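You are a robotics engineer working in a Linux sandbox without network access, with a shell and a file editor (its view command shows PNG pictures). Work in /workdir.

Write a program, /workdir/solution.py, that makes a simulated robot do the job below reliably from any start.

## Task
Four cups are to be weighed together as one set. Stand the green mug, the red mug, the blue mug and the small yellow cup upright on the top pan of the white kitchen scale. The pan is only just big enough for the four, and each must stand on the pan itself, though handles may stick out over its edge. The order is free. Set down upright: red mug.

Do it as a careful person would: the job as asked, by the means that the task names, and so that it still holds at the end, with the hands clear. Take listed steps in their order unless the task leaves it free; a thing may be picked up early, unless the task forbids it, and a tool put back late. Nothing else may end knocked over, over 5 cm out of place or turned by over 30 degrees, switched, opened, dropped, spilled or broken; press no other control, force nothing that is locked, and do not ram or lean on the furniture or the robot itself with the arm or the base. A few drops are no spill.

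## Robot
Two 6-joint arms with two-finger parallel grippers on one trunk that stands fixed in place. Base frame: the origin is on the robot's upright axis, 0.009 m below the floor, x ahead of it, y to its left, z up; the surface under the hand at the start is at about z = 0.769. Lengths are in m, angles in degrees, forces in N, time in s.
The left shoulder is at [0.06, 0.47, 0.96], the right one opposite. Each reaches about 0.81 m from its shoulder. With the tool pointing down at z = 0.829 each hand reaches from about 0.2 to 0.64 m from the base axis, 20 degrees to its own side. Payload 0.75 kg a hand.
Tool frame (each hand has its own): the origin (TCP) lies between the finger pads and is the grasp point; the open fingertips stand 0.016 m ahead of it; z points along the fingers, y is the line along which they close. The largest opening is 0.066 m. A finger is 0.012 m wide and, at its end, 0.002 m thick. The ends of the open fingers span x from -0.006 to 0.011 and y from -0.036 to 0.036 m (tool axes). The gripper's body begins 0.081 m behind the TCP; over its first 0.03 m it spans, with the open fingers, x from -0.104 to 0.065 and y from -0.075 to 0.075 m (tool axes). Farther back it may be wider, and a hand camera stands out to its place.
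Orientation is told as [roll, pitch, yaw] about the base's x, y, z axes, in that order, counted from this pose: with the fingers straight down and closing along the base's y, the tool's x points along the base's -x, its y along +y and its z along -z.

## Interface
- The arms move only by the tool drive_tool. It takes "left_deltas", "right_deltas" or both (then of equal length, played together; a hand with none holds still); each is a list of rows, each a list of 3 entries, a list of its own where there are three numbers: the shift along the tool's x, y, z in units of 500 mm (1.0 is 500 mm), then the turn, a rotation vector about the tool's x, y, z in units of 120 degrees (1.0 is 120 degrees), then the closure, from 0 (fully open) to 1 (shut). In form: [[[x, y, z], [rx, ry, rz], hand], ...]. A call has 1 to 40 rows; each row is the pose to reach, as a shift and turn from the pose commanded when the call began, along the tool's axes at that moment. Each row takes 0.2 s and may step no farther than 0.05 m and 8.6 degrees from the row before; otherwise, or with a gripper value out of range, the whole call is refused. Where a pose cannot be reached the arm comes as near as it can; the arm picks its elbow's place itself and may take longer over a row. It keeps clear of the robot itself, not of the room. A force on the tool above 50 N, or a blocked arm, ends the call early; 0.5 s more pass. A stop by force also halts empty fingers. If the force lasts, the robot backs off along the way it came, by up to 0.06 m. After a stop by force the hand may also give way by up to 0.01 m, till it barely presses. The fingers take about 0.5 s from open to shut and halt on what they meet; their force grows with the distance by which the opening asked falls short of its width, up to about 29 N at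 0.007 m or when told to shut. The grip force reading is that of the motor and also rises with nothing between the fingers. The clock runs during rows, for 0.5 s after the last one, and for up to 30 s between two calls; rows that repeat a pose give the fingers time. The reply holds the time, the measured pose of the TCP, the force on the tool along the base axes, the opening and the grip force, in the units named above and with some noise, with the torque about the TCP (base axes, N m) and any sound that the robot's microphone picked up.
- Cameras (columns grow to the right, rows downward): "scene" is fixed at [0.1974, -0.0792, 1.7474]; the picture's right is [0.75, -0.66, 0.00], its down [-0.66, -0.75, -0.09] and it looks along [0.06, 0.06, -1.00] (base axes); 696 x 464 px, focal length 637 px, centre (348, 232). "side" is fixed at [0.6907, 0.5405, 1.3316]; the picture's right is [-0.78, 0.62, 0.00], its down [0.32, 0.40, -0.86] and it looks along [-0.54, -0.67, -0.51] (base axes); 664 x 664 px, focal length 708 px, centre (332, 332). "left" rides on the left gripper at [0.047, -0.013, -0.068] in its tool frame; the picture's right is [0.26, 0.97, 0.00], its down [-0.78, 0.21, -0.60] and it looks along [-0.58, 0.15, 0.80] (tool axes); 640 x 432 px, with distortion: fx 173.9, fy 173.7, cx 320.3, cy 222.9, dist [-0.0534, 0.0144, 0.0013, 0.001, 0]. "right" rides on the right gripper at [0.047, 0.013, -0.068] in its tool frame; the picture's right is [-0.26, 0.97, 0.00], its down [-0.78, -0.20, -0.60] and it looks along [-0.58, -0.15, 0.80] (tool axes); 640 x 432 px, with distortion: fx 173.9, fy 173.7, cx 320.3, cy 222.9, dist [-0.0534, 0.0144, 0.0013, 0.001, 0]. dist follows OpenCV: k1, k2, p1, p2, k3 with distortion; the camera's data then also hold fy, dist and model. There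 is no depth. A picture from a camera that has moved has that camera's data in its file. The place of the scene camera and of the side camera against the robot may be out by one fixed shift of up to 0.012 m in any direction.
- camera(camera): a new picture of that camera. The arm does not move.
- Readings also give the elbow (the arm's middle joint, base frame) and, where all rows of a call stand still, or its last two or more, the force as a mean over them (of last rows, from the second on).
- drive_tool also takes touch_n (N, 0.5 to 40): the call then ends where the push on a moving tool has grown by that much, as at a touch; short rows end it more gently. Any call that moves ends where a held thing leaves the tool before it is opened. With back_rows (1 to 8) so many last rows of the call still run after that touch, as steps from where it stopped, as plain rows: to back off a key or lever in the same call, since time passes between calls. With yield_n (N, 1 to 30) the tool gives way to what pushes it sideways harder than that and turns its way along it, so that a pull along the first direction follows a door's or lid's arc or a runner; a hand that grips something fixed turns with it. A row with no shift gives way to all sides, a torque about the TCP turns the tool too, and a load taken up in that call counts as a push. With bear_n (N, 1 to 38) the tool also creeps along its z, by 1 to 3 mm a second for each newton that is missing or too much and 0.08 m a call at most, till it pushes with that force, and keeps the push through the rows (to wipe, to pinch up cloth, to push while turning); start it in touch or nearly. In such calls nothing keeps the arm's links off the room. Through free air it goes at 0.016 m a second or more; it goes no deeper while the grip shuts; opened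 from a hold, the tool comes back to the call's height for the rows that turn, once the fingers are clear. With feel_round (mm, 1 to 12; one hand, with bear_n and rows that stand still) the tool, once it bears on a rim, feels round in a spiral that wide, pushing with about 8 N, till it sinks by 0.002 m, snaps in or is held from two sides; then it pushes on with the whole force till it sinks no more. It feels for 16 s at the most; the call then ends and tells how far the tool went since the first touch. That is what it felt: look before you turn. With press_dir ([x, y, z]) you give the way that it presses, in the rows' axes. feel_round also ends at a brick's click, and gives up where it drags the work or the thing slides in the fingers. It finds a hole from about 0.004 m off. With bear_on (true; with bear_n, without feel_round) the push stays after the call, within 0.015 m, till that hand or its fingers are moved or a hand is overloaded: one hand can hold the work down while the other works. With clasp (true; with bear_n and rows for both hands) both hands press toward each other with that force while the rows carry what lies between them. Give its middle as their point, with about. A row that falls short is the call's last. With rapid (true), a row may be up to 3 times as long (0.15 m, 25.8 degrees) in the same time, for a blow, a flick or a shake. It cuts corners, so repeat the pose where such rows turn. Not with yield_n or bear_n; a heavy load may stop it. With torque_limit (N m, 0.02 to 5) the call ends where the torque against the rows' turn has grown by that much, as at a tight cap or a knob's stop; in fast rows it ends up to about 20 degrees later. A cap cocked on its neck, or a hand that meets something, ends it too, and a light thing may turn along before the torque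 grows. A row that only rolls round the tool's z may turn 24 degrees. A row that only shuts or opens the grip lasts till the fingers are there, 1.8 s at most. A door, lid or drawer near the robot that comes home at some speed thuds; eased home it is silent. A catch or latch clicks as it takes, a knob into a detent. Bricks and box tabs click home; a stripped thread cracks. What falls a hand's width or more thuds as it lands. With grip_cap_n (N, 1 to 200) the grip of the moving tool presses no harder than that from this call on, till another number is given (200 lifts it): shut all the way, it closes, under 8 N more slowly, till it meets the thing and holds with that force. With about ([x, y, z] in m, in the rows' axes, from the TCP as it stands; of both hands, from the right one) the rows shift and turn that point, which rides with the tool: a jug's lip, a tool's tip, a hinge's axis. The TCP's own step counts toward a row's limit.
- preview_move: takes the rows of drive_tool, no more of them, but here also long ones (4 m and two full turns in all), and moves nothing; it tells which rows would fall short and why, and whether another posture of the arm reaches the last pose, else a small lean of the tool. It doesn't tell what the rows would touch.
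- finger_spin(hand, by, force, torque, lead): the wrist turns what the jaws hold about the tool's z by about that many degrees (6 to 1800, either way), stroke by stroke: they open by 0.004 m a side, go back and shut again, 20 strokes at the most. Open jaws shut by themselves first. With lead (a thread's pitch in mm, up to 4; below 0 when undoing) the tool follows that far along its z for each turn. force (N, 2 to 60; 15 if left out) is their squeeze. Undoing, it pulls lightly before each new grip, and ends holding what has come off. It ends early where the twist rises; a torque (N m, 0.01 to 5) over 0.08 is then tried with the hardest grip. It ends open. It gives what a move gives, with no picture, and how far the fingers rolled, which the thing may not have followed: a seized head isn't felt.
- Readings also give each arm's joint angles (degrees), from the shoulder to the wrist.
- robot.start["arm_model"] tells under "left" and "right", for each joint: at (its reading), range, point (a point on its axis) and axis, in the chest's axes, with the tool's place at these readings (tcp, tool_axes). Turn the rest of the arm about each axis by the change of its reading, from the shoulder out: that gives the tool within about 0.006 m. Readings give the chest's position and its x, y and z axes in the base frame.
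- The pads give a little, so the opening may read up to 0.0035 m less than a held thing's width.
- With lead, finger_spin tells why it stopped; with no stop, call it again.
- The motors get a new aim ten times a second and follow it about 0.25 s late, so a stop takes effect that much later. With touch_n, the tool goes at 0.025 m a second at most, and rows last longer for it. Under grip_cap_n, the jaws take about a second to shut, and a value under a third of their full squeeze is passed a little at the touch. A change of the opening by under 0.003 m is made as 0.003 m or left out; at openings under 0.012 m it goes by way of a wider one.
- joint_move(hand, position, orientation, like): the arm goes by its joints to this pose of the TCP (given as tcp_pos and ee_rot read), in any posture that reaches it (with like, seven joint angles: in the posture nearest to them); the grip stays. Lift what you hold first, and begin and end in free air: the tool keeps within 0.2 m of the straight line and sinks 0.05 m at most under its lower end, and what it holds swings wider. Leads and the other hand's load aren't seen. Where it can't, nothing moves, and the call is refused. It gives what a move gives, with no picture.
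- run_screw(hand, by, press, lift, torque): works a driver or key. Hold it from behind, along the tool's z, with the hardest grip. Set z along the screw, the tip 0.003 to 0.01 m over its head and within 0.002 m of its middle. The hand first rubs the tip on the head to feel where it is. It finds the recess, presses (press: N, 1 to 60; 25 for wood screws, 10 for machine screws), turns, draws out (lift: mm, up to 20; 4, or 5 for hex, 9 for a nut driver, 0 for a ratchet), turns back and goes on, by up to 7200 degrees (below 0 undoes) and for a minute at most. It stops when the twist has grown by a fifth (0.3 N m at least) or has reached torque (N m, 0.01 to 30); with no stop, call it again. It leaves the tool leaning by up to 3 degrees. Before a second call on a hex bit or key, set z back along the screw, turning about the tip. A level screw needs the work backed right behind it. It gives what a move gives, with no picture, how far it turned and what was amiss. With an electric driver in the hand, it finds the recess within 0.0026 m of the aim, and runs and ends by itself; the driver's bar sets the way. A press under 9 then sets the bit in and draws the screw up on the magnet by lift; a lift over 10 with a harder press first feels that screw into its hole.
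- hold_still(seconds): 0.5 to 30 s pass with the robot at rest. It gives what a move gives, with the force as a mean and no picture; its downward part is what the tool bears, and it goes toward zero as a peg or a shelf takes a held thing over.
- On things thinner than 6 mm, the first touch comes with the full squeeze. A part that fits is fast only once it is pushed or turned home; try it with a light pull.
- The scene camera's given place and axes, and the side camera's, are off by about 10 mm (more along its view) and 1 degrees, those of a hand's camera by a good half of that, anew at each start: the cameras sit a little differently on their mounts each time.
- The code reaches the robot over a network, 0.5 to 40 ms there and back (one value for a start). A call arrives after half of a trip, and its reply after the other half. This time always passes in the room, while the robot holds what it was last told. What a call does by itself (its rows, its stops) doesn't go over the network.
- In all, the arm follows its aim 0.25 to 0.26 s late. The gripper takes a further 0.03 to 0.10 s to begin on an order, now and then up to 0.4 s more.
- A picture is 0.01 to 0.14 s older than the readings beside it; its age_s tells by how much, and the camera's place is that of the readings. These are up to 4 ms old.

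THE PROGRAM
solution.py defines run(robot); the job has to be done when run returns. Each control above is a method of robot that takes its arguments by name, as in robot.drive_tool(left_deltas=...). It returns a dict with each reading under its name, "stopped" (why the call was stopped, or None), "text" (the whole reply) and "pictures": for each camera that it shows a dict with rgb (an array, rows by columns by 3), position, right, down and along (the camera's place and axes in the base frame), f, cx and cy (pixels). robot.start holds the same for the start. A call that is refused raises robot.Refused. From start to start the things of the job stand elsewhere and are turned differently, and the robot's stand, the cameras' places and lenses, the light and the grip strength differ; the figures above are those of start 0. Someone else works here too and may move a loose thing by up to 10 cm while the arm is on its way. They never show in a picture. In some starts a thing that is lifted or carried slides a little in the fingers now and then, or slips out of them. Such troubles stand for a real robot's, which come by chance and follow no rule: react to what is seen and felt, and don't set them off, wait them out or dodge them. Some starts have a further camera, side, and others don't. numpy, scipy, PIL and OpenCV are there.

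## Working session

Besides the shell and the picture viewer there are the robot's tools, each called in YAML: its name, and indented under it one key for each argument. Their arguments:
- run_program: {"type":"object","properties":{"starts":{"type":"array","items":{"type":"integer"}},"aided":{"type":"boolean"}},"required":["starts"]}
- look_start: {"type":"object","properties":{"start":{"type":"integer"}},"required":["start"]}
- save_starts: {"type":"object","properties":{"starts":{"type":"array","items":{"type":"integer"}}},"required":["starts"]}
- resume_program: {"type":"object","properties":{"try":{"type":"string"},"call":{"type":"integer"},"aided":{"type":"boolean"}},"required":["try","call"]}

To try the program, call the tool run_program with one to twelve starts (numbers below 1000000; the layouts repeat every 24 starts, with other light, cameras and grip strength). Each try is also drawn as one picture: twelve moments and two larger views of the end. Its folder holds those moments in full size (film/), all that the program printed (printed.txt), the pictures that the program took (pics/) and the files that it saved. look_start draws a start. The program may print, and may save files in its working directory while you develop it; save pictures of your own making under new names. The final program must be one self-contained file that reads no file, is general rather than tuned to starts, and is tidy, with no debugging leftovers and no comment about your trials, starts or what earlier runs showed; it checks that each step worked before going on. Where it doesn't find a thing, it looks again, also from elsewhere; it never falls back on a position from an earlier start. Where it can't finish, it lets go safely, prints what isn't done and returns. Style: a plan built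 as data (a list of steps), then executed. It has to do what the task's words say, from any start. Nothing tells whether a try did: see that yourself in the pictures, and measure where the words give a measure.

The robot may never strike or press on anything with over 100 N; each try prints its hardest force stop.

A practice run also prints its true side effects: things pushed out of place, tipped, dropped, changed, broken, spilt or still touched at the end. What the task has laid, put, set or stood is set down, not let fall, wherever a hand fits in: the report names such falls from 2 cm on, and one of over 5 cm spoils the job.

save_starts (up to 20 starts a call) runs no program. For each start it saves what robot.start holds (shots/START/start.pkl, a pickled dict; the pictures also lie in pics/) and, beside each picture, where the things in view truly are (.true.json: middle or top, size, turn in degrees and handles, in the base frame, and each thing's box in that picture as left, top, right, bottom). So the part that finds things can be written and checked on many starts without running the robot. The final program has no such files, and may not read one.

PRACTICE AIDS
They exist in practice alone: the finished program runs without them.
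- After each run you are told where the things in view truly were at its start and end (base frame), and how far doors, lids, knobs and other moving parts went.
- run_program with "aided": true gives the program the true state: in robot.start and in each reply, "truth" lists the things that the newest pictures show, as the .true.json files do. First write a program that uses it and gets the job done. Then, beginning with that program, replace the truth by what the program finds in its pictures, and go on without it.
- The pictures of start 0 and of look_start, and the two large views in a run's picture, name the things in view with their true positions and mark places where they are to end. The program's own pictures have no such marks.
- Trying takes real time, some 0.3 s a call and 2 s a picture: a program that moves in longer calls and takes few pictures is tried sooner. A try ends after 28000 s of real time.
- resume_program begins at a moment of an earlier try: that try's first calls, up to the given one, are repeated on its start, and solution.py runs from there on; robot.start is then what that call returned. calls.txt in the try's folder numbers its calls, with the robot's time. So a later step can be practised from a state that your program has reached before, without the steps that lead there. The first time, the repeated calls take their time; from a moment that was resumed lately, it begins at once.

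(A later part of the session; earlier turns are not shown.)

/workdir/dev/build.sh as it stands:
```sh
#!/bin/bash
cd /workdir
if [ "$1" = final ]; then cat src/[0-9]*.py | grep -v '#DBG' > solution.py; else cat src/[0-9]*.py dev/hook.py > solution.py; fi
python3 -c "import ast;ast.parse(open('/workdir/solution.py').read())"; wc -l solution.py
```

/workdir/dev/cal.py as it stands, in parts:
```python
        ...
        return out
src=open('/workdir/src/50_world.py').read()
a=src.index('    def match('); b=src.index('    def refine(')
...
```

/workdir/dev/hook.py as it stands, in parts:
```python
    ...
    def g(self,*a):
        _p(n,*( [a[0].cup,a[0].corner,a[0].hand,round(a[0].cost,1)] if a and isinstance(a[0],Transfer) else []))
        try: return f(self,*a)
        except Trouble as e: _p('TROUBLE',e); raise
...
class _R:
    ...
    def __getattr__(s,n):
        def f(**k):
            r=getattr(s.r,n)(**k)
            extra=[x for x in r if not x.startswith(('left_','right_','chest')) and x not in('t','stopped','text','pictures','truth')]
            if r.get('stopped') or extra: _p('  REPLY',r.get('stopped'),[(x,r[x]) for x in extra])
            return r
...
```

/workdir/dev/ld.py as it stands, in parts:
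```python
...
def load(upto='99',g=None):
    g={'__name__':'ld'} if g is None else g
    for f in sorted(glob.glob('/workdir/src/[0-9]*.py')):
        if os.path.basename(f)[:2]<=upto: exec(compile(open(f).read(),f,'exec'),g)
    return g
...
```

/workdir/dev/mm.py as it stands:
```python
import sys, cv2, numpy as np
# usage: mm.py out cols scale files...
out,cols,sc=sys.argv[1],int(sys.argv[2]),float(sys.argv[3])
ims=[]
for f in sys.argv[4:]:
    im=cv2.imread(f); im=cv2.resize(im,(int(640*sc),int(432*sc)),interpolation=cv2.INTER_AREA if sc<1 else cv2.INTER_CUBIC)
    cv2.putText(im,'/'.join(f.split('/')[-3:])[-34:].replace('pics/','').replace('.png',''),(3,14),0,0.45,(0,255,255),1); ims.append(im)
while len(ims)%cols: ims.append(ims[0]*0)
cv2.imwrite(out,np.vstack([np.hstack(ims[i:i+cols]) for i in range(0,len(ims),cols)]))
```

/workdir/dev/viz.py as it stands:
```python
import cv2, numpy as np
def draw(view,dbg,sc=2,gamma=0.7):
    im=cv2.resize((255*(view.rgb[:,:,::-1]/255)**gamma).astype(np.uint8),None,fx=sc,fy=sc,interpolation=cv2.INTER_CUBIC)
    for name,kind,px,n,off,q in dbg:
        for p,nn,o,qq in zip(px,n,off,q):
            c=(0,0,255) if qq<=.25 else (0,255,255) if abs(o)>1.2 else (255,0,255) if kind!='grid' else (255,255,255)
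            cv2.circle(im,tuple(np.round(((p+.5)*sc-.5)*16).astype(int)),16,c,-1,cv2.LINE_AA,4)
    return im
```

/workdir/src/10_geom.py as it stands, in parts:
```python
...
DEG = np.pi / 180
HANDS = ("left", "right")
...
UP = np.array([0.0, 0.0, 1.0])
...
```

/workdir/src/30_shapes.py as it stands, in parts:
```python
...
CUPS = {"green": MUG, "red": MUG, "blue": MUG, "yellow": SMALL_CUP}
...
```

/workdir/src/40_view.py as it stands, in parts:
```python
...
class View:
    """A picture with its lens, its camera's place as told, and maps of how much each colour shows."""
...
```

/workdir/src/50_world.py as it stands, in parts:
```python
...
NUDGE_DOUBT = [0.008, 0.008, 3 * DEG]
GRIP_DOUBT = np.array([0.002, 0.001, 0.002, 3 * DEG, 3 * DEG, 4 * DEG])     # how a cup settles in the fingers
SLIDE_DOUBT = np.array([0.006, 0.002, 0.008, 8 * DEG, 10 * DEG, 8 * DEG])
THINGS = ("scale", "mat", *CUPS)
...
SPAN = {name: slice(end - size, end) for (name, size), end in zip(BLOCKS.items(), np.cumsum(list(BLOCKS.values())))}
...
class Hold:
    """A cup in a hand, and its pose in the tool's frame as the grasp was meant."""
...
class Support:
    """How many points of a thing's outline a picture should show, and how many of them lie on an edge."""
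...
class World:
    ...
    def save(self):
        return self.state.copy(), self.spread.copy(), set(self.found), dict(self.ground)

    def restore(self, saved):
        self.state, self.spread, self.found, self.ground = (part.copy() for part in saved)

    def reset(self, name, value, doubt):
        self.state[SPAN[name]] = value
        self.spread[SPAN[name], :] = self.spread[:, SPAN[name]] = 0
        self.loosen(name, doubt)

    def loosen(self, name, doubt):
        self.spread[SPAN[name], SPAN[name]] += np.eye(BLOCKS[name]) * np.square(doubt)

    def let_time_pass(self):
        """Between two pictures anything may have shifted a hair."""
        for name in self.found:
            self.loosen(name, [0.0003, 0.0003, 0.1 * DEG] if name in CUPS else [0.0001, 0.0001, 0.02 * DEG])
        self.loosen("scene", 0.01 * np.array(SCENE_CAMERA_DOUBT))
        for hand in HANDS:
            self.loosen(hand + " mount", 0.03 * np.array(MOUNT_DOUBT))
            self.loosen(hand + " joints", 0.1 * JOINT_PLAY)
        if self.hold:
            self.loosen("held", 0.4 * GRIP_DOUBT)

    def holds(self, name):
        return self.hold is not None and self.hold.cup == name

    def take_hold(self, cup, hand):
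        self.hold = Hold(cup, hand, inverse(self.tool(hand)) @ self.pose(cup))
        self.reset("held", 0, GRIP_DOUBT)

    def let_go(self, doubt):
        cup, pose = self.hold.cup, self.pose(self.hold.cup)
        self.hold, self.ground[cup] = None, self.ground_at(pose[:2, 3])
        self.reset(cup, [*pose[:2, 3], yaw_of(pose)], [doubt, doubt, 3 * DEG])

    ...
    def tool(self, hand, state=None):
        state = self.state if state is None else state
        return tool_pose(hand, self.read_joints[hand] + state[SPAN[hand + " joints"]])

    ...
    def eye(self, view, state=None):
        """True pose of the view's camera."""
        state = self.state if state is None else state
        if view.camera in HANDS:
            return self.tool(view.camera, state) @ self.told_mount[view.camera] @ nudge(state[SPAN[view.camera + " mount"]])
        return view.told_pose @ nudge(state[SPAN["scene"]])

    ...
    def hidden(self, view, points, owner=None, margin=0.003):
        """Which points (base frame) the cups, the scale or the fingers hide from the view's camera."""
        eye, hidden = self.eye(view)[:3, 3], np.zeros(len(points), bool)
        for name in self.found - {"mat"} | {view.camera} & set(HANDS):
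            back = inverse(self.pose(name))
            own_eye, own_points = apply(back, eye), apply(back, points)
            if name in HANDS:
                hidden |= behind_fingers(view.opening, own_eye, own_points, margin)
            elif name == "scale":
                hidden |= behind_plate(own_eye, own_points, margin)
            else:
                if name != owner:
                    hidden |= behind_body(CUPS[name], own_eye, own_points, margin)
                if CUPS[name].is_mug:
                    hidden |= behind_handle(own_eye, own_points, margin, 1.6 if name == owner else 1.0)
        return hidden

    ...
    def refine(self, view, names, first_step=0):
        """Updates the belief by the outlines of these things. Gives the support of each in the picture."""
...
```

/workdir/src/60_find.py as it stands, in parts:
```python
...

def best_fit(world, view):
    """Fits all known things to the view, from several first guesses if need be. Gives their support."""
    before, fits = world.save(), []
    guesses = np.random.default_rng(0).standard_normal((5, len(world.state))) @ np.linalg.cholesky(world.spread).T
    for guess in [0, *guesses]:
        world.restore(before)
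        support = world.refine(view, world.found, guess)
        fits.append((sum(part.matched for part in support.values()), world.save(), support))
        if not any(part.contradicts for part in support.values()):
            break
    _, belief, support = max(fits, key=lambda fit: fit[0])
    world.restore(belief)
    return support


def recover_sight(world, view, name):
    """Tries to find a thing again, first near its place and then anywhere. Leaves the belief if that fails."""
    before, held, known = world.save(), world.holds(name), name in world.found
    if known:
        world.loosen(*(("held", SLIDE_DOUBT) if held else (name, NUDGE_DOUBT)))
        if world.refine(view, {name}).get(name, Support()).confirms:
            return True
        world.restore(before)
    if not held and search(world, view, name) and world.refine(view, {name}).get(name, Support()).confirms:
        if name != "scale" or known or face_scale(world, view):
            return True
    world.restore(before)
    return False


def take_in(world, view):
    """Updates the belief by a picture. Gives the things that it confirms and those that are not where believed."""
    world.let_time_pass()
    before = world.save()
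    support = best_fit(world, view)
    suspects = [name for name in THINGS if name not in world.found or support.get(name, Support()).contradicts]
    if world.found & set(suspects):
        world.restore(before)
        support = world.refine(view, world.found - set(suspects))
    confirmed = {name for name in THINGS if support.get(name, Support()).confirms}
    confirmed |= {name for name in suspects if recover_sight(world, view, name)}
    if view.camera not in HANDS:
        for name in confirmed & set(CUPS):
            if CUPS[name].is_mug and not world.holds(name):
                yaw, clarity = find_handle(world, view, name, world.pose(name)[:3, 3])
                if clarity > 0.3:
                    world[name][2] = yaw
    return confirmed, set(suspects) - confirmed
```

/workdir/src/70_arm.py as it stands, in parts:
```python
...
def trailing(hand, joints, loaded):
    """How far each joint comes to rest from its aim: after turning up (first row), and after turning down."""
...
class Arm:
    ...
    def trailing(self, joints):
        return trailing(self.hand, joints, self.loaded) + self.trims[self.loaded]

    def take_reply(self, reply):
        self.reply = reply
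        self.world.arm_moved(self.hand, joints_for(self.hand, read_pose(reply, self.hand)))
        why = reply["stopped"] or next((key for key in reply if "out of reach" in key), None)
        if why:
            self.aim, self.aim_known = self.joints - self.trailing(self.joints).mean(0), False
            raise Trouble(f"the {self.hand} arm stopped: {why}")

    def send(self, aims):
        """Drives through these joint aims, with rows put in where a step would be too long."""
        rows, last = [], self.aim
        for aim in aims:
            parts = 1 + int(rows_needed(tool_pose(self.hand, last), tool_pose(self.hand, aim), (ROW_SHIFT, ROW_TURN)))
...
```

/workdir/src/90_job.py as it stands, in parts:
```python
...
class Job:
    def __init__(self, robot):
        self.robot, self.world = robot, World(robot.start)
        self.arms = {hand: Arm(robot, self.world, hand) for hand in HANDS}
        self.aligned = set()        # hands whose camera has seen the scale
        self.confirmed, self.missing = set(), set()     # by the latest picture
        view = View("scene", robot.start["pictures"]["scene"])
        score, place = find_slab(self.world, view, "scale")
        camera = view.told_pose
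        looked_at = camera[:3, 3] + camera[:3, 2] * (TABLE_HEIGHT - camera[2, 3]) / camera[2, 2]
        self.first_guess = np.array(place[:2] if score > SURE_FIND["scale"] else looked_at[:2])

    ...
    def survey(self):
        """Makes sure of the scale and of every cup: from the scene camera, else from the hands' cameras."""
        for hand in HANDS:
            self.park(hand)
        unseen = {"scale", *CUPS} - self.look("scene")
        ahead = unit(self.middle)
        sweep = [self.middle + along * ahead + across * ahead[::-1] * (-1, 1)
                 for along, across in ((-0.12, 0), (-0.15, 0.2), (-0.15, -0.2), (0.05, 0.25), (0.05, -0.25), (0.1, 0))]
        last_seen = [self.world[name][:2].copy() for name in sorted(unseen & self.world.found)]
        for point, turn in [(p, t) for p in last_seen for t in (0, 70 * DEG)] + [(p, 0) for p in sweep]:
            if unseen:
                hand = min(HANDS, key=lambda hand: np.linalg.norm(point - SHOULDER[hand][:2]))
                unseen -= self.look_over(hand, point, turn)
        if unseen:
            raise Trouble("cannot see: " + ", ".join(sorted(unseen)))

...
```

View /tmp/m.png

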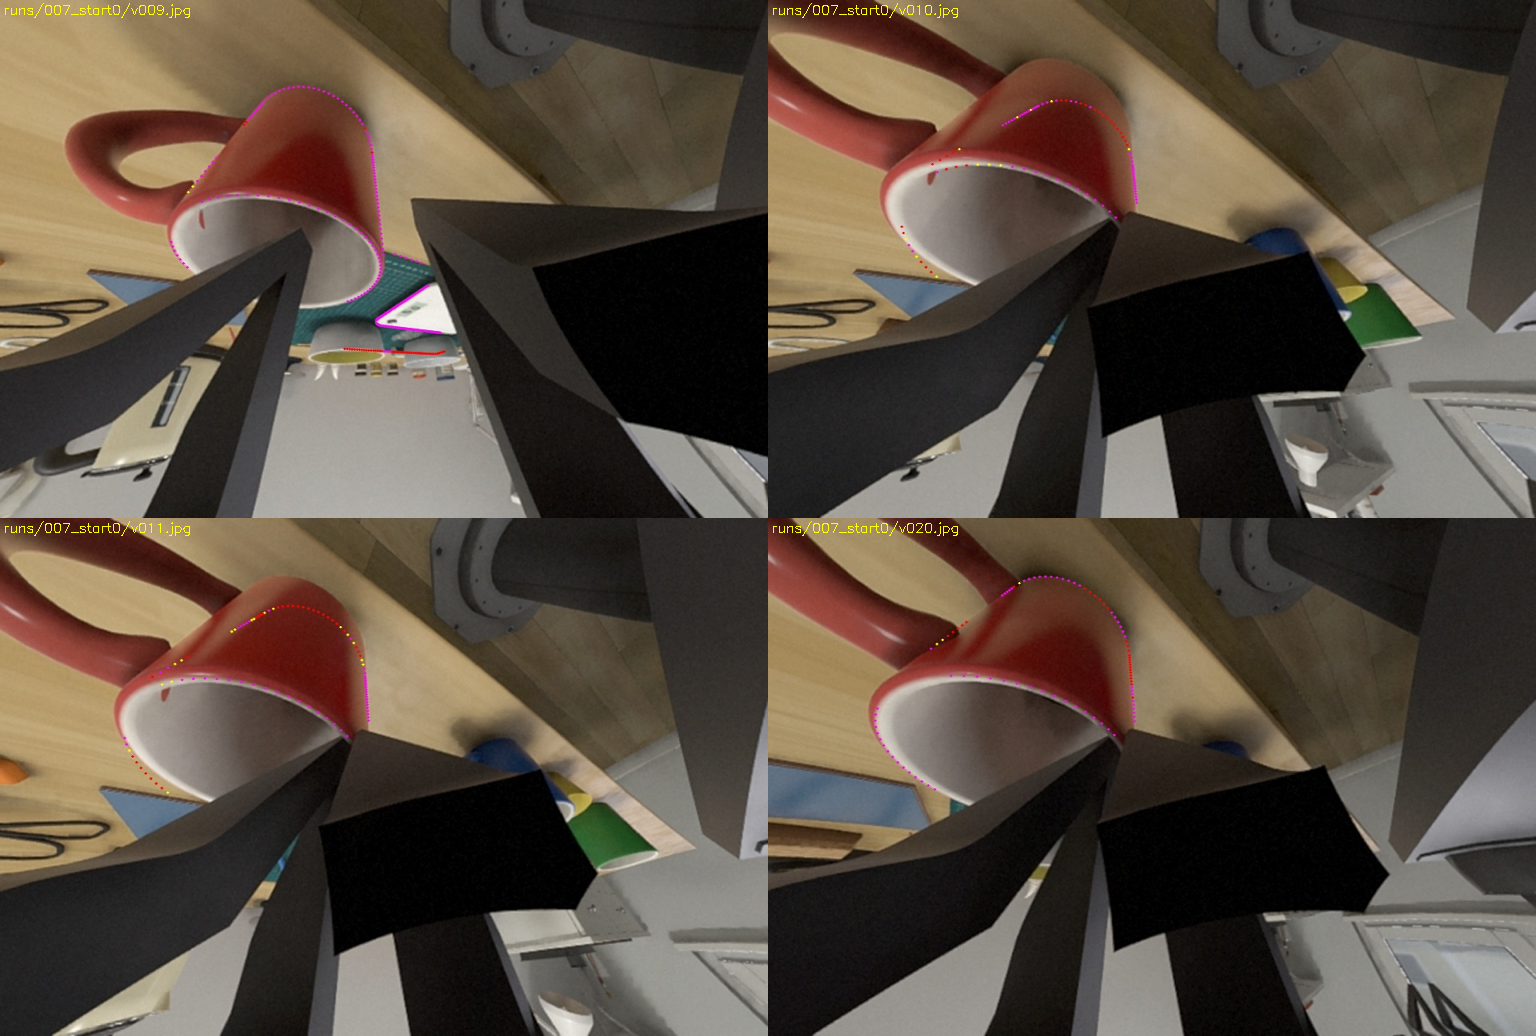

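```bash
cd /workdir; cat > dev/b1.py <<'EOF'
import sys; sys.path.insert(0,'dev')
from ld import *
load('60',globals())
np.set_printoptions(linewidth=200,precision=1,suppress=True)
def getw(f):
    d=pickle.load(open(f,'rb')); w=World.__new__(World); w.__dict__.update(pickle.loads(d['world'])); w.hold=d['hold'] and Hold(*d['hold']); w.debug=[]
    return d,w,View(d['camera'],d['pic'],d['opening'])
if __name__=='__main__':
  R=sys.argv[1]
  for n in map(int,sys.argv[2:]):
    d,w,v=getw(f'{R}/v{n:03d}.pkl')
    T=w.tool(d['camera'])
    print(n,'tool',1e3*T[:3,3],'x',T[:3,0]*100,'y',T[:3,1]*100,'op',d['opening'])
    for t in d['truth']:
        if 'mug' in t['name'] or 'cup' in t['name']:
            a=np.radians(t['yaw']); p=np.array(t['centre'][:2])-(0.018*np.array([np.cos(a),np.sin(a)]) if 'mug' in t['name'] else 0)
            if np.linalg.norm(p-T[:2,3])<.08: print('   ',t['name'],1e3*p,t['yaw'],t['tilt'],t['foot_top_z'])
EOF
python3 dev/b1.py runs/007_start0 9 10 19 20 29 30 45 46 59 60 73 74
```

```text
9 tool [ 332.4 -326.3  871.3] x [-58.9 -73.1 -34.5] y [-77.3  63.4  -2.3] op 0.04
    mug [ 351.4 -353.1] -85.0 0 [0.769, 0.864]
10 tool [ 332.6 -326.6  871.7] x [-58.6 -73.1 -34.8] y [-77.5  63.2  -2.3] op 0.0036
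    mug [ 346.4 -363.5] -104.0 0 [0.769, 0.865]
19 tool [ 323.3 -271.4  874.4] x [-45.8 -82.1 -34.2] y [-86.8  49.5  -2.7] op 0.04
    mug [ 347.3 -293. ] -91.0 0 [0.769, 0.864]
20 tool [ 323.5 -270.9  874. ] x [-46.1 -81.9 -34.1] y [-86.7  49.8  -2.7] op 0.0052
    mug [ 342.5 -304.2] -111.0 1 [0.769, 0.865]
29 tool [ 373.2 -228.   873.8] x [-50.4  79.2 -34.5] y [83.8 54.5  2.6] op 0.04
    mug [ 397. -211.] -90.0 4 [0.768, 0.869]
30 tool [ 373.4 -227.3  875.9] x [-50.4  79.2 -34.4] y [83.8 54.6  2.9] op 0.0048
    mug [ 388.3 -205.4] -78.0 3 [0.769, 0.869]
45 tool [292.3 -20.8 823.6] x [  5.6  93.9 -33.9] y [98.7  0.  16.3] op 0.04
    weighing cup [325. -25.] 3.0 0 [0.769, 0.82]
46 tool [293.9 -19.5 824.2] x [  6.2  94.1 -33.3] y [98.5 -0.5 17. ] op 0.0032
    weighing cup [323. -24.] 5.0 2 [0.769, 0.822]
59 tool [ 308.8 -145.1  866.3] x [ 35.6 -93.4  -0.3] y [-93.4 -35.6  -3.1] op 0.0396
    rinsing mug [ 338.7 -137. ] -89.0 0 [0.769, 0.864]
60 tool [ 308.3 -144.6  865.5] x [ 35.7 -93.4  -0.4] y [-93.4 -35.7  -3. ] op 0.0036
    rinsing mug [ 342.2 -140.1] -97.0 1 [0.768, 0.866]
73 tool [347.5 175.7 867.3] x [-54.1  82.3 -17.4] y [83.8 54.5 -2.7] op 0.0396
    mug [315.6 152.1] 95.0 0 [0.769, 0.864]
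74 tool [347.2 176.5 866.7] x [-53.7  82.5 -17.9] y [84.  54.2 -2.4] op 0.004
    mug [314.6 152.1] 95.0 1 [0.769, 0.865]
```

```bash
cd /workdir; R=runs/007_start0; python3 dev/mm.py /tmp/m.png 2 1.2 $R/v002.jpg $R/v041.jpg $R/v060.jpg $R/v074.jpg
```

```text
(no output)
```

View /tmp/m.png

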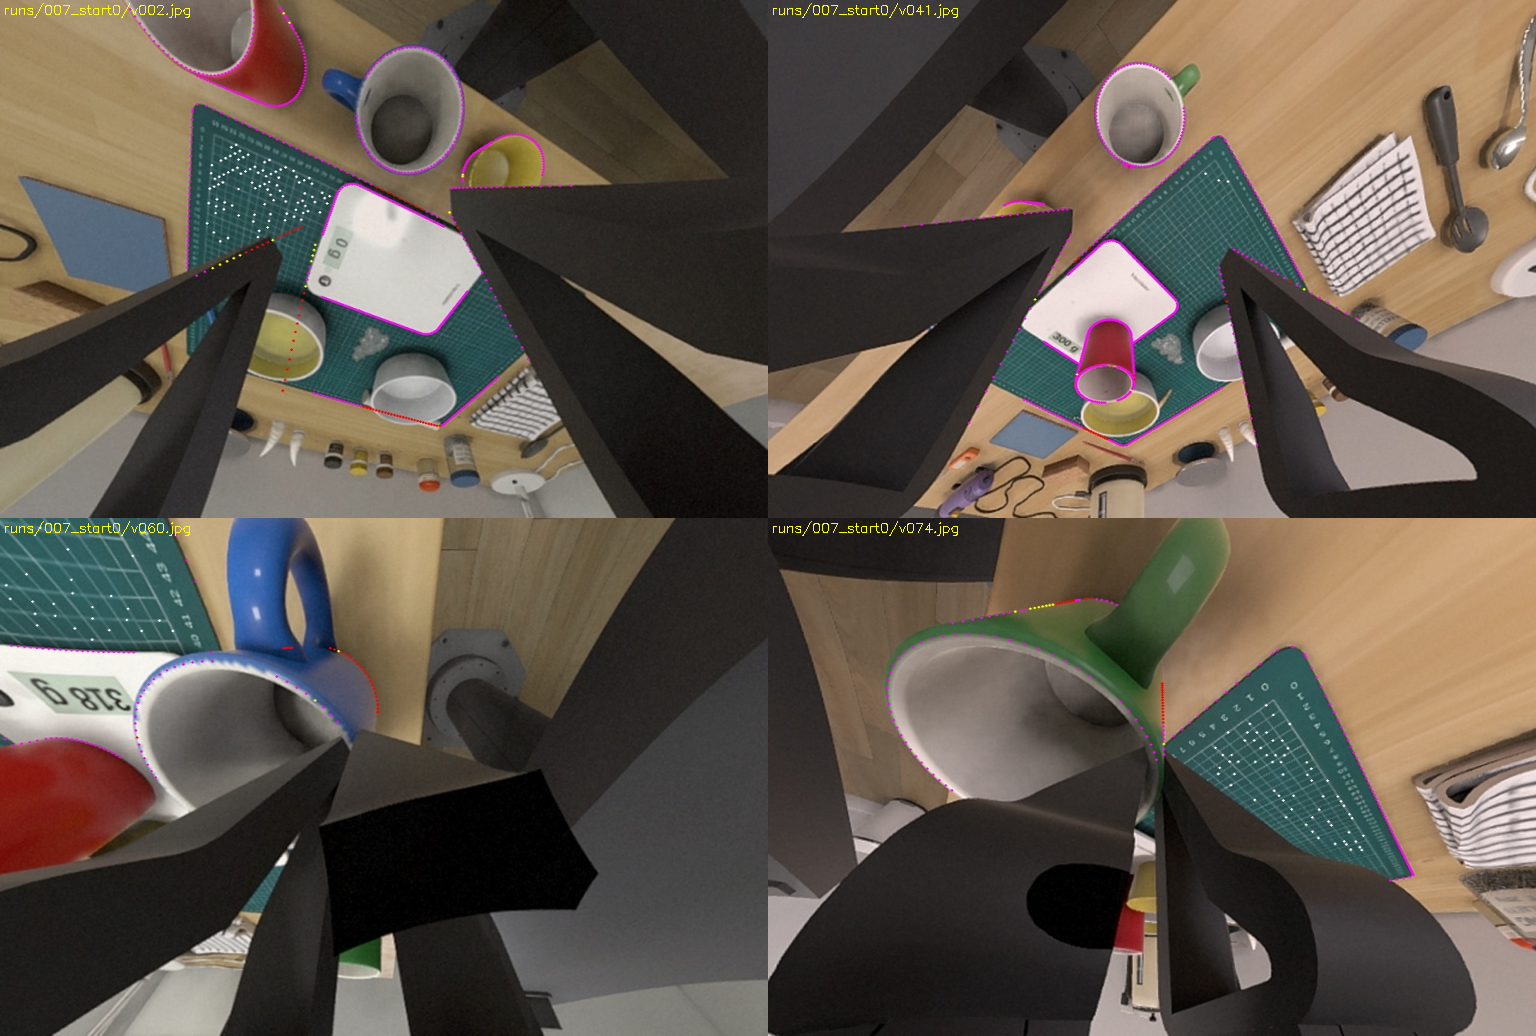

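```bash
cd /workdir; export OMP_NUM_THREADS=1; cat > dev/b2.py <<'EOF'
import sys; sys.path.insert(0,'dev')
from ld import *
from viz import draw
load('60',globals())
np.set_printoptions(linewidth=200,precision=1,suppress=True)
M=[]
for s in range(40):
    st=pickle.load(open(f'shots/{s}/start.pkl','rb')); line=f'{s:2d} '
    for h in HANDS:
        w=World(st); v=View(h,st['pictures'][h]); b=w.save(); fits=[]
        t=time.time()
        for dz in (0,-.007,.007,-.014,.014,-.021,.021):
            w.restore(b); g=np.zeros(len(w.state)); g[SPAN[h+' mount']][2]=dz
            sup=w.refine(v,set(),g); fits.append((sup[h].matched,dz,w[h+' mount'].copy(),w.debug))
        best=max(fits,key=lambda f:f[0]); M.append(best[2])
        line+=f"{[f[0] for f in fits]} {best[2]*[1e3,1e3,1e3,57,57,57]}".ljust(72)
        cv2.imwrite(f'/tmp/f_{s}_{h}.jpg',draw(v,best[3],1))
    print(line,round(time.time()-t,1))
M=np.array(M)*[1e3,1e3,1e3,57,57,57]; print(M[::2].mean(0),M[1::2].mean(0),M.std(0))
EOF
python3 dev/b2.py
```

```text
 0 [78, 78, 78, 78, 78, 78, 78] [-0.2 -0.1  5.6 -0.1  0.3 -0.2]            [80, 29, 80, 30, 80, 31, 80] [ 7.8  4.2 18.3 -0.1  0.5 -0. ]             0.4
 1 [77, 77, 77, 77, 77, 77, 77] [-1.   2.9 -2.7 -0.1 -0.2  0.2]            [29, 30, 76, 30, 76, 30, 76] [-1.9 10.6  3.8 -0.6  0.   0.6]             0.4
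 2 [79, 79, 79, 79, 79, 79, 79] [ 0.4  3.6 -1.3  0.   0.3  0.3]            [77, 77, 77, 77, 77, 77, 77] [-1.6  2.  -9.9 -0.1 -0.4  0.2]             0.4
 3 [78, 78, 78, 78, 78, 78, 78] [ 4.3 -0.8 -8.9 -0.   0.2 -0.4]            [77, 77, 77, 77, 77, 77, 77] [ 0.1 -5.1 -5.6 -0.1  0.1  0.1]             0.4
 4 [76, 76, 76, 76, 76, 76, 76] [-0.1 -2.3 -5.5  0.  -0.1 -0.3]            [77, 77, 77, 77, 77, 77, 76] [ -6.5   5.7 -14.3  -0.4  -0.1   0.2]       0.4
 5 [78, 78, 78, 78, 78, 78, 78] [-0.9  1.8  0.1 -0.1 -0.4 -0.2]            [70, 70, 70, 70, 70, 70, 70] [-1.6 -1.3  3.9 -0.1  0.   0. ]             0.4
 6 [72, 72, 72, 72, 72, 72, 72] [ 4.8 -0.4  4.5  0.2  0.3 -0.3]            [73, 73, 73, 73, 73, 36, 73] [-1.7  8.4 -4.6 -0.2 -0.3 -0. ]             0.4
 7 [78, 78, 78, 78, 78, 78, 78] [  4.    5.1 -11.1  -0.2   0.1  -0.2]      [79, 79, 79, 79, 79, 79, 79] [-3.5 -4.1  9.  -0.  -0.6  0.2]             0.4
 8 [80, 80, 80, 80, 80, 80, 41] [ -1.2   2.4 -16.1   0.   -0.2  -0.1]      [80, 80, 80, 80, 80, 80, 80] [-1.2  2.8  8.1  0.3  0.1  0.5]             0.4
 9 [74, 74, 74, 74, 74, 26, 74] [-2.3  3.7 11.2 -0.  -0.   0.2]            [76, 76, 76, 76, 76, 76, 76] [-0.5  1.7  5.7 -0.2  0.4 -0.8]             0.4
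10 [73, 73, 72, 72, 73, 73, 73] [-1.   2.6 -5.6  0.2 -0.  -0.3]            [78, 78, 78, 78, 78, 33, 78] [ 3.3  7.4  0.8 -0.2 -0.2 -0.1]             0.4
11 [72, 72, 72, 72, 72, 72, 72] [ -3.    5.2 -11.2   0.2   0.1  -0.1]      [77, 78, 77, 77, 78, 77, 78] [ 1.   0.7 -6.9 -0.  -0.1  0.7]             0.4
12 [72, 72, 72, 72, 72, 72, 41] [ -1.9   0.5 -19.6   0.   -0.1  -0.6]      [79, 79, 79, 79, 79, 79, 37] [-1.8  0.9 -7.8  0.1  0.1 -0.2]             0.4
13 [77, 77, 77, 77, 77, 77, 77] [ 2.3 -5.1  2.   0.   0.3 -0.5]            [76, 76, 76, 76, 76, 76, 76] [-3.4  2.4 -2.2 -0.2 -0.2  0. ]             0.4
14 [73, 73, 73, 73, 73, 73, 73] [-1.7  3.  -1.4 -0.  -0.1  0.1]            [78, 78, 78, 78, 78, 78, 28] [  0.3  -4.3 -14.5  -0.   -0.1   0.3]       0.4
15 [78, 78, 78, 78, 78, 78, 78] [ 4.1 -3.   0.1 -0.5  0.2 -0.2]            [73, 73, 73, 73, 73, 24, 73] [ 7.   4.1  3.3 -0.   0.4  0.7]             0.4
16 [79, 79, 79, 79, 79, 79, 79] [ 2.5 -2.9  4.5  0.   0.  -0. ]            [80, 80, 80, 80, 80, 80, 80] [-3.   4.7  4.4 -0.4 -0.3  0.1]             0.4
17 [73, 73, 73, 73, 73, 73, 73] [  2.7   1.  -10.7  -0.4   0.2  -0.6]      [79, 79, 79, 79, 79, 79, 79] [  0.1   6.7 -12.   -0.1  -0.1   0.7]       0.4
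18 [77, 77, 77, 77, 77, 77, 77] [ 0.8  0.5 -7.6  0.1  0.2 -0.7]            [78, 78, 78, 78, 78, 78, 78] [ 0.6 -3.9 -3.3 -0.3 -0.2  0.1]             0.4
19 [78, 78, 78, 78, 78, 78, 78] [-0.3 -1.9 14.4 -0.3 -0.7  0.6]            [68, 68, 68, 68, 68, 68, 68] [-3.7 -2.1 -1.4  0.3 -0.6  1.5]             0.4
20 [77, 77, 77, 77, 77, 77, 77] [ -0.1   4.3 -13.7   0.2   0.2  -0. ]      [77, 77, 77, 77, 77, 77, 77] [ 3.5  1.8 -4.5 -0.1 -0.2  0.3]             0.4
21 [72, 72, 72, 72, 72, 72, 72] [ 3.1  0.8 -7.3 -0.1  0.3 -0.3]            [67, 67, 67, 67, 67, 67, 67] [-0.9  4.5 -3.8 -0.1 -0.2  0.4]             0.4
22 [78, 78, 78, 78, 78, 78, 78] [-0.3 -2.4 15.4 -0.1 -1.   0.7]            [65, 65, 65, 65, 64, 65, 68] [ 3.7  1.4 -0.4 -0.  -0.2  0.8]             0.4
23 [73, 73, 73, 73, 73, 73, 42] [ -4.8  -2.4 -11.7   0.2  -0.2   0.1]      [78, 78, 78, 78, 78, 78, 78] [ -3.8   3.  -15.9  -0.3  -0.4   0.3]       0.4
24 [79, 79, 79, 79, 79, 79, 31] [ 3.2 -4.9  5.1 -0.1  0.1 -0.2]            [78, 78, 78, 78, 78, 78, 78] [-2.2 -0.8  1.3 -0.4 -0.3  0.7]             0.4
25 [78, 78, 78, 78, 78, 78, 78] [ 3.5 -3.2  8.8 -0.  -0.9  1.4]            [68, 68, 68, 68, 68, 68, 68] [-4.8  4.2 -1.6  0.1 -0.6  0.6]             0.4
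26 [74, 74, 74, 74, 74, 74, 74] [-2.   4.3 -3.7  0.2  0.1  0.6]            [78, 78, 78, 78, 78, 78, 78] [ 3.9  3.6  3.4 -0.1  0.2  0.1]             0.4
27 [74, 74, 74, 74, 74, 74, 74] [-0.6  3.  -2.2  0.3  0.6 -0.1]            [78, 78, 78, 78, 78, 78, 78] [ 0.   2.7 -5.  -0.4 -0.2  0.2]             0.4
28 [73, 73, 73, 73, 73, 73, 73] [-2.8  4.3 -4.6  0.2 -0.4  0.4]            [75, 75, 75, 75, 75, 75, 75] [ 0.8  0.2 -6.9 -0.1 -0.2  0.6]             0.4
29 [75, 75, 75, 75, 75, 40, 75] [ 2.4  4.2  1.6 -0.6  0.2 -0.6]            [76, 76, 31, 76, 30, 76, 29] [-6.8 -3.8 -8.6 -0.  -0.4 -0. ]             0.4
30 [76, 76, 76, 76, 76, 76, 76] [ 1.5 -0.5 14.1 -0.2  0.3  0.3]            [77, 77, 77, 77, 77, 77, 77] [ 2.7 -2.2  1.2 -0.2  0.4 -0. ]             0.4
31 [56, 57, 56, 57, 58, 57, 57] [-1.  -0.1  2.7 -0.1  0.1 -0.7]            [41, 41, 41, 41, 41, 66, 66] [ 1.2  4.1  5.3 -0.2 -0.   0.4]             0.4
32 [77, 77, 77, 77, 77, 77, 77] [-0.2  3.2 -2.4 -0.2  0.2  0.2]            [79, 79, 79, 79, 79, 79, 79] [11.2  4.8  4.2 -0.3  0.1 -0.1]             0.4
33 [78, 78, 78, 78, 78, 78, 78] [ 0.9  3.4 -2.   0.  -0.1  0.6]            [32, 30, 79, 31, 79, 26, 79] [ 2.2  8.   8.2 -0.3 -0.2  0.2]             0.4
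34 [72, 72, 72, 72, 72, 72, 72] [-2.9  5.5 -6.1 -0.3 -0.1  0.1]            [79, 79, 79, 79, 79, 79, 79] [  0.6   1.5 -13.   -0.3  -0.1   0.5]       0.4
35 [76, 76, 76, 76, 76, 46, 76] [ 5.5  0.9  7.5 -0.4 -0.  -0.1]            [79, 79, 79, 79, 79, 79, 79] [-1.5  7.7 -4.2 -0.3 -0.1  0.1]             0.4
36 [80, 80, 80, 80, 80, 80, 80] [-5.  -2.2 10.4 -0.5 -0.3  0.3]            [79, 79, 79, 79, 79, 29, 79] [ 0.   4.  11.5 -0.3 -0.4  0.5]             0.4
37 [76, 76, 76, 76, 76, 76, 40] [-5.7 -3.1 -3.8  0.  -0.4 -0.2]            [80, 80, 80, 80, 80, 80, 80] [-1.4  6.  -9.7 -0.1 -0.1  0.1]             0.4
38 [79, 79, 79, 79, 79, 79, 79] [  3.3  -3.1 -14.2  -0.3   0.3   0.4]      [78, 78, 78, 78, 78, 78, 78] [ -1.6   0.1 -10.9   0.   -0.3  -0.2]       0.4
39 [79, 79, 79, 79, 79, 79, 33] [ -2.   -3.7 -13.1   0.1   0.   -0.6]      [79, 79, 79, 79, 79, 79, 24] [ -6.1  -2.6 -15.4  -0.3  -0.2   0.2]       0.4
[ 0.2  0.6 -2.  -0.1 -0.  -0. ] [-0.2  2.2 -2.2 -0.2 -0.1  0.3] [3.3 3.6 8.3 0.2 0.3 0.4]
```

```bash
cd /workdir; python3 - <<'EOF'
import re
def sub(f,a,b,n=1):
    s=open(f).read(); assert s.count(a)>=1,(f,a); open(f,'w').write(s.replace(a,b))
f='src/50_world.py'
sub(f,"""GRIP_DOUBT = np.array([0.002, 0.001, 0.002, 3 * DEG, 3 * DEG, 4 * DEG])     # how a cup settles in the fingers
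""","""GRIP_DOUBT = np.array([0.0015, 0.001, 0.0015, 1.5 * DEG, 2 * DEG, 1.5 * DEG])       # how a cup settles in the fingers
TWIST_DOUBT = 8 * DEG   # how far the closing fingers turn a cup round the grasp point
""")
sub(f,"""            self.loosen("held", 0.4 * GRIP_DOUBT)""","""            self.loosen("held", 0.6 * GRIP_DOUBT)""")
sub(f,"""        self.reset("held", 0, GRIP_DOUBT)
""","""        self.reset("held", 0, GRIP_DOUBT)
        twist = np.append(np.zeros(3), TWIST_DOUBT * UP @ self.tool(hand)[:3, :3])
        self.spread[SPAN["held"], SPAN["held"]] += np.outer(twist, twist)
""")
f='src/60_find.py'
s=open(f).read()
a=s.index('def best_fit'); b=s.index('def recover_sight')
s=s[:a]+'''def best_fit(world, view, names, guesses):
    """Fits these things to the view from one first guess after the other, till the fit is good. Gives their support."""
    before, fits = world.save(), []
    for guess in guesses:
        world.restore(before)
        support = world.refine(view, names, guess)
        fits.append((sum(part.matched for part in support.values()), world.save(), support))
        if all(part.matched >= 0.75 * part.expected for name, part in support.items() if name != "mat"):
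            break
    _, belief, support = max(fits, key=lambda fit: fit[0])
    world.restore(belief)
    return support


def likely_guesses(world, count=3):
    """The belief itself, and pairs of steps away from it that its doubt allows."""
    steps = np.random.default_rng(0).standard_normal((count, len(world.state))) @ np.linalg.cholesky(world.spread).T
    return [0, *steps, *-steps]


def find_mount(world, view):
    """Finds how a hand's camera sits on its mount, by the open fingers in its picture."""
    along_view = np.eye(len(world.state))[SPAN[view.camera + " mount"]][2]
    best_fit(world, view, set(), np.outer([0, -0.007, 0.007, -0.014, 0.014, -0.021, 0.021], along_view))


'''+s[b:]
open(f,'w').write(s)
sub(f,"""        if world.refine(view, {name}).get(name, Support()).confirms:
            return True""","""        if best_fit(world, view, {name}, likely_guesses(world)).get(name, Support()).confirms:
            return True""")
sub(f,"""    support = best_fit(world, view)
    suspects = [name for name in THINGS if name not in world.found or support.get(name, Support()).contradicts]
    if world.found & set(suspects):
        world.restore(before)
        support = world.refine(view, world.found - set(suspects))
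""","""    from_hand = view.camera in HANDS
    names = {name for name in world.found if from_hand or not world.holds(name)}
    support = best_fit(world, view, names, likely_guesses(world))
    suspects = [name for name in THINGS if name not in world.found or support.get(name, Support()).contradicts]
    if from_hand and "mat" in suspects:
        suspects.remove("mat")
    if names & set(suspects):
        world.restore(before)
        support = best_fit(world, view, names - set(suspects), likely_guesses(world))
""")
sub(f,"    if view.camera not in HANDS:\n        for name in confirmed","    if not from_hand:\n        for name in confirmed")
sub(f,"if CUPS[name].is_mug and not world.holds(name):","if CUPS[name].is_mug:")
f='src/90_job.py'
sub(f,"""        view = View("scene", robot.start["pictures"]["scene"])
""","""        for hand in HANDS:
            find_mount(self.world, View(hand, robot.start["pictures"][hand]))
        view = View("scene", robot.start["pictures"]["scene"])
""")
f='src/70_arm.py'
sub(f,"""        if why:
            self.aim, self.aim_known = self.joints - self.trailing(self.joints).mean(0), False
            raise""","""        if why:
            self.aim, self.aim_known = self.joints - self.trailing(self.joints).mean(0), False
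            if "now the measured one" in why:
                self.aim = self.joints
            if "left the tool" in why and self.world.hold:
                self.world.let_go(0.015)
            raise""")
f='dev/hook.py'
sub(f,"x not in('t','stopped','text','pictures','truth')]","x not in('t','stopped','text','pictures','truth') and 'joints allow' not in x]")
EOF
grep REPLY runs/007_start0/trace.txt | cut -c1-250 | sort | uniq -c | sort -rn | head -5; dev/build.sh
```

```text
      9   REPLY None [("left joints allow a turn about the tool's z of", [210.0, -130.0])]
      8   REPLY None [("right joints allow a turn about the tool's z of", [210.0, -130.0])]
      8   REPLY None [("right joints allow a turn about the tool's z of", [170.0, -170.0])]
      8   REPLY None [("left joints allow a turn about the tool's z of", [140.0, -200.0])]
      7   REPLY None [("right joints allow a turn about the tool's z of", [230.0, -120.0])]
1564 solution.py
```

run_program:
  starts: [1,2,3,4,5,6]
  aided: true

```text
start 1: the program ran to its end; ended at 506 s after 213 calls; force stops 0; side effects: none; picture: runs/008_start1/film.png
truly, at the start (base frame, m): weighing cup middle [0.534, -0.442, 0.784], turned 41.0 degrees; kitchen scale pan top [0.573, -0.628, 0.78], turned -49.0 degrees; rinsing mug middle [0.391, -0.581, 0.807], turned -139.0 degrees; mug middle [0.278, -0.68, 0.807], turned -139.0 degrees; mug middle [0.637, -0.367, 0.807], turned 41.0 degrees; kitchen scale middle [0.56, -0.64, 0.771], turned -49.0 degrees
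truly, at the end (base frame, m): weighing cup middle [0.579, -0.569, 0.805], turned 24.0 degrees; kitchen scale pan top [0.573, -0.628, 0.78], turned -49.0 degrees; rinsing mug middle [0.391, -0.581, 0.807], turned -139.0 degrees; mug middle [0.571, -0.706, 0.828], turned -94.0 degrees; mug middle [0.651, -0.634, 0.828], turned -5.0 degrees; kitchen scale middle [0.56, -0.64, 0.771], turned -49.0 degrees; kitchen scale tare button middle [0.531, -0.738, 0.781], slid to -0.0 (shut 0.0, open 0.002); cutting mat middle [0.656, -0.735, 0.761], turned -139.0 degrees; green bowl middle [0.584, -0.851, 0.793], turned -139.0 degrees; plastic lump middle [0.687, -0.742, 0.767]; ball-ended modelling tool middle [0.529, -0.971, 0.767], turned -31.0 degrees
truly, parts that move: kitchen scale tare button slides from 0 (shut) to 2 (open) mm: -0 at the start, -0 to -0 on the way, -0 at the end
Planning anew: the right hand does not see the green cup
Planning anew: the right hand does not see the blue cup
Planning anew: the right hand does not see the blue cup
Planning anew: the right hand does not see the blue cup
Planning anew: the right hand does not see the blue cup
Planning anew: the right hand does not see the blue cup
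Planning anew: the right hand does not see the blue cup
Planning anew: the right hand does not see the blue cup
Planning anew: the right hand does not see the blue cup
Planning anew: the right hand does not see the blue cup
Planning anew: the right hand does not see the blue cup
Planning anew: the right hand does not see the blue cup
Not done

start 2: the program ran to its end; ended at 254 s after 133 calls; force stops 0; side effects: none; picture: runs/008_start2/film.png
truly, at the start (base frame, m): weighing cup middle [0.279, 0.026, 0.777], turned -83.0 degrees; kitchen scale pan top [0.439, -0.007, 0.773], turned 7.0 degrees; rinsing mug middle [0.268, -0.11, 0.799], turned -82.0 degrees; mug middle [0.316, -0.279, 0.799], turned -83.0 degrees; mug middle [0.253, 0.171, 0.799], turned -173.0 degrees; kitchen scale tare button middle [0.506, -0.103, 0.774], slid to -0.0 (shut 0.0, open 0.002); kitchen scale middle [0.441, -0.024, 0.764], turned 7.0 degrees; green bowl middle [0.629, -0.122, 0.785], turned -83.0 degrees; cutting mat middle [0.574, 0.002, 0.753], turned -83.0 degrees; plastic lump middle [0.597, 0.024, 0.76]; ball-ended modelling tool middle [0.698, -0.235, 0.759], turned 25.0 degrees; ceramic tile middle [0.637, -0.393, 0.755], turned -78.0 degrees
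truly, at the end (base frame, m): weighing cup middle [0.476, 0.039, 0.798], turned -60.0 degrees; kitchen scale pan top [0.439, -0.007, 0.773], turned 7.0 degrees; rinsing mug middle [0.392, -0.065, 0.82], turned -130.0 degrees; mug middle [0.5, -0.054, 0.82], turned -41.0 degrees; mug middle [0.377, 0.039, 0.82], turned 144.0 degrees; spoon middle [0.511, 0.644, 0.761], turned -2.0 degrees; slotted spoon middle [0.592, 0.583, 0.763], turned 12.0 degrees
truly, parts that move: kitchen scale tare button slides from 0 (shut) to 2 (open) mm: -0 at the start, -0 to -0 on the way, -0 at the end; thermometer button slides from 0 (shut) to 2 (open) mm: -0 at the start, -0 to -0 on the way, -0 at the end
All four cups stand on the pan.

start 3: the program ran to its end; ended at 386 s after 205 calls; force stops 0; side effects: none; picture: runs/008_start3/film.png
truly, at the start (base frame, m): weighing cup middle [0.266, 0.03, 0.779], turned -84.0 degrees; kitchen scale pan top [0.426, -0.004, 0.775], turned 6.0 degrees; rinsing mug middle [0.292, -0.134, 0.801], turned -83.0 degrees; mug middle [0.3, -0.276, 0.801], turned -84.0 degrees; mug middle [0.247, 0.197, 0.801], turned 96.0 degrees; kitchen scale tare button middle [0.492, -0.101, 0.776], slid to -0.0 (shut 0.0, open 0.002); kitchen scale middle [0.428, -0.022, 0.766], turned 6.0 degrees; green bowl middle [0.615, -0.121, 0.787], turned -84.0 degrees; white bowl middle [0.615, 0.135, 0.787], turned -84.0 degrees; cutting mat middle [0.561, 0.003, 0.755], turned -84.0 degrees; plastic lump middle [0.584, 0.025, 0.762]; ball-ended modelling tool middle [0.682, -0.234, 0.761], turned 24.0 degrees; ceramic tile middle [0.62, -0.392, 0.757], turned -79.0 degrees
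truly, at the end (base frame, m): weighing cup middle [0.38, 0.033, 0.8], turned -76.0 degrees; kitchen scale pan top [0.426, -0.004, 0.775], turned 6.0 degrees; rinsing mug middle [0.376, -0.065, 0.822], turned -131.0 degrees; mug middle [0.485, -0.052, 0.822], turned -38.0 degrees; mug middle [0.471, 0.057, 0.822], turned 68.0 degrees; slotted spoon middle [0.583, 0.585, 0.765], turned 11.0 degrees; probe thermometer middle [0.572, -0.629, 0.762], turned -84.0 degrees
truly, parts that move: kitchen scale tare button slides from 0 (shut) to 2 (open) mm: -0 at the start, -0 to -0 on the way, -0 at the end; thermometer button slides from 0 (shut) to 2 (open) mm: -0 at the start, -0 to -0 on the way, -0 at the end
Planning anew: the red cup does not settle over its place
Planning anew: the right arm stopped: stopped in row 7 (right hand): the held thing left the tool; the commanded pose is now the measured one
All four cups stand on the pan.

start 4: the program ran to its end; ended at 305 s after 157 calls; force stops 0; side effects: none; picture: runs/008_start4/film.png
truly, at the start (base frame, m): weighing cup middle [0.283, 0.016, 0.787], turned -89.0 degrees; kitchen scale pan top [0.439, -0.032, 0.783], turned 1.0 degrees; rinsing mug middle [0.286, -0.142, 0.809], turned -89.0 degrees; mug middle [0.263, -0.334, 0.809], turned -88.0 degrees; mug middle [0.262, 0.163, 0.809], turned -87.0 degrees; kitchen scale tare button middle [0.496, -0.135, 0.784], slid to -0.0 (shut 0.0, open 0.002); kitchen scale middle [0.439, -0.05, 0.774], turned 1.0 degrees; green bowl middle [0.617, -0.166, 0.795], turned -89.0 degrees; ceramic tile middle [0.598, -0.437, 0.765], turned -84.0 degrees; ball-ended modelling tool middle [0.674, -0.285, 0.769], turned 19.0 degrees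; cutting mat middle [0.574, -0.037, 0.763], turned -89.0 degrees; plastic lump middle [0.599, -0.018, 0.77]; thermometer button middle [0.526, -0.582, 0.778], slid to -0.0 (shut 0.0, open 0.002); probe thermometer middle [0.528, -0.668, 0.77], turned -89.0 degrees; white bowl middle [0.64, 0.089, 0.795], turned -89.0 degrees; wooden modelling stick middle [0.736, -0.164, 0.769], turned -65.0 degrees
truly, at the end (base frame, m): weighing cup middle [0.48, 0.009, 0.808], turned -72.0 degrees; kitchen scale pan top [0.439, -0.032, 0.783], turned 1.0 degrees; rinsing mug middle [0.387, -0.084, 0.83], turned -136.0 degrees; mug middle [0.494, -0.085, 0.83], turned -44.0 degrees; mug middle [0.379, 0.018, 0.83], turned 153.0 degrees; thermometer button middle [0.526, -0.582, 0.778], slid to -0.0 (shut 0.0, open 0.002); probe thermometer middle [0.528, -0.668, 0.77], turned -89.0 degrees; heat gun middle [0.604, -0.709, 0.791], turned 91.0 degrees
truly, parts that move: kitchen scale tare button slides from 0 (shut) to 2 (open) mm: -0 at the start, -0 to -0 on the way, -0 at the end; thermometer button slides from 0 (shut) to 2 (open) mm: -0 at the start, -0 to -0 on the way, -0 at the end
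Planning anew: the right hand does not see the red cup
All four cups stand on the pan.

start 5: the program ran to its end; ended at 300 s after 149 calls; force stops 0; side effects: none; picture: runs/008_start5/film.png
truly, at the start (base frame, m): weighing cup middle [0.241, -0.047, 0.777], turned -97.0 degrees; kitchen scale pan top [0.389, -0.116, 0.773], turned -7.0 degrees; rinsing mug middle [0.223, -0.204, 0.799], turned -97.0 degrees; mug middle [0.226, -0.356, 0.799], turned -98.0 degrees; mug middle [0.26, 0.12, 0.799], turned 83.0 degrees; kitchen scale middle [0.387, -0.134, 0.764], turned -7.0 degrees; ceramic tile middle [0.492, -0.539, 0.755], turned -92.0 degrees; kitchen scale tare button middle [0.432, -0.226, 0.774], slid to -0.0 (shut 0.0, open 0.002); white bowl middle [0.606, -0.023, 0.785], turned -97.0 degrees; cutting mat middle [0.523, -0.14, 0.753], turned -97.0 degrees; plastic lump middle [0.55, -0.124, 0.76]; green bowl middle [0.548, -0.273, 0.785], turned -97.0 degrees; ball-ended modelling tool middle [0.588, -0.399, 0.759], turned 12.0 degrees; thermometer button middle [0.401, -0.673, 0.768], slid to -0.0 (shut 0.0, open 0.002); probe thermometer middle [0.392, -0.758, 0.76], turned -97.0 degrees; plastic roller middle [0.717, 0.004, 0.768], turned -105.0 degrees
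truly, at the end (base frame, m): weighing cup middle [0.353, -0.072, 0.798], turned -88.0 degrees; kitchen scale pan top [0.389, -0.116, 0.773], turned -6.0 degrees; rinsing mug middle [0.333, -0.166, 0.82], turned -127.0 degrees; mug middle [0.438, -0.175, 0.82], turned -51.0 degrees; mug middle [0.449, -0.068, 0.82], turned 40.0 degrees; probe thermometer middle [0.392, -0.758, 0.76], turned -97.0 degrees; heat gun switch middle [0.463, -0.797, 0.814], slid to 0.0 (shut 0.0, open 0.01); heat gun middle [0.461, -0.809, 0.781], turned 83.0 degrees; ceramic tile middle [0.492, -0.539, 0.755], turned -92.0 degrees
truly, parts that move: kitchen scale tare button slides from 0 (shut) to 2 (open) mm: -0 at the start, -0 to -0 on the way, -0 at the end; thermometer button slides from 0 (shut) to 2 (open) mm: -0 at the start, -0 to -0 on the way, -0 at the end; heat gun switch slides from 0 (shut) to 10 (open) mm: 0 at the start, 0 to 0 on the way, 0 at the end
Planning anew: the right arm stopped: stopped in row 13 (right hand): the held thing left the tool; the commanded pose is now the measured one
All four cups stand on the pan.

start 6: the program ran to its end; ended at 284 s after 148 calls; force stops 0; side effects: none; picture: runs/008_start6/film.png
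truly, at the start (base frame, m): weighing cup middle [0.311, -0.085, 0.79], turned -89.0 degrees; kitchen scale pan top [0.475, -0.088, 0.785], turned 2.0 degrees; rinsing mug middle [0.323, -0.198, 0.812], turned -88.0 degrees; mug middle [0.328, -0.348, 0.812], turned -88.0 degrees; mug middle [0.313, 0.127, 0.812], turned 92.0 degrees; kitchen scale tare button middle [0.533, -0.19, 0.786], slid to -0.0 (shut 0.0, open 0.002); kitchen scale middle [0.476, -0.106, 0.776], turned 2.0 degrees; green bowl middle [0.654, -0.22, 0.798], turned -88.0 degrees; ceramic tile middle [0.638, -0.491, 0.768], turned -83.0 degrees; ball-ended modelling tool middle [0.712, -0.338, 0.772], turned 20.0 degrees; cutting mat middle [0.61, -0.091, 0.766], turned -88.0 degrees; plastic lump middle [0.635, -0.072, 0.772]; white bowl middle [0.676, 0.036, 0.798], turned -88.0 degrees; wooden modelling stick middle [0.774, -0.216, 0.771], turned -64.0 degrees; probe thermometer middle [0.57, -0.723, 0.772], turned -88.0 degrees
truly, at the end (base frame, m): weighing cup middle [0.431, -0.04, 0.811], turned -100.0 degrees; kitchen scale pan top [0.475, -0.088, 0.785], turned 2.0 degrees; rinsing mug middle [0.422, -0.142, 0.833], turned -136.0 degrees; mug middle [0.531, -0.139, 0.833], turned -47.0 degrees; mug middle [0.527, -0.031, 0.833], turned 49.0 degrees
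truly, parts that move: kitchen scale tare button slides from 0 (shut) to 2 (open) mm: -0 at the start, -0 to -0 on the way, -0 at the end; thermometer button slides from 0 (shut) to 2 (open) mm: -0 at the start, -0 to -0 on the way, -0 at the end
Planning anew: the blue cup has been moved
All four cups stand on the pan.
```

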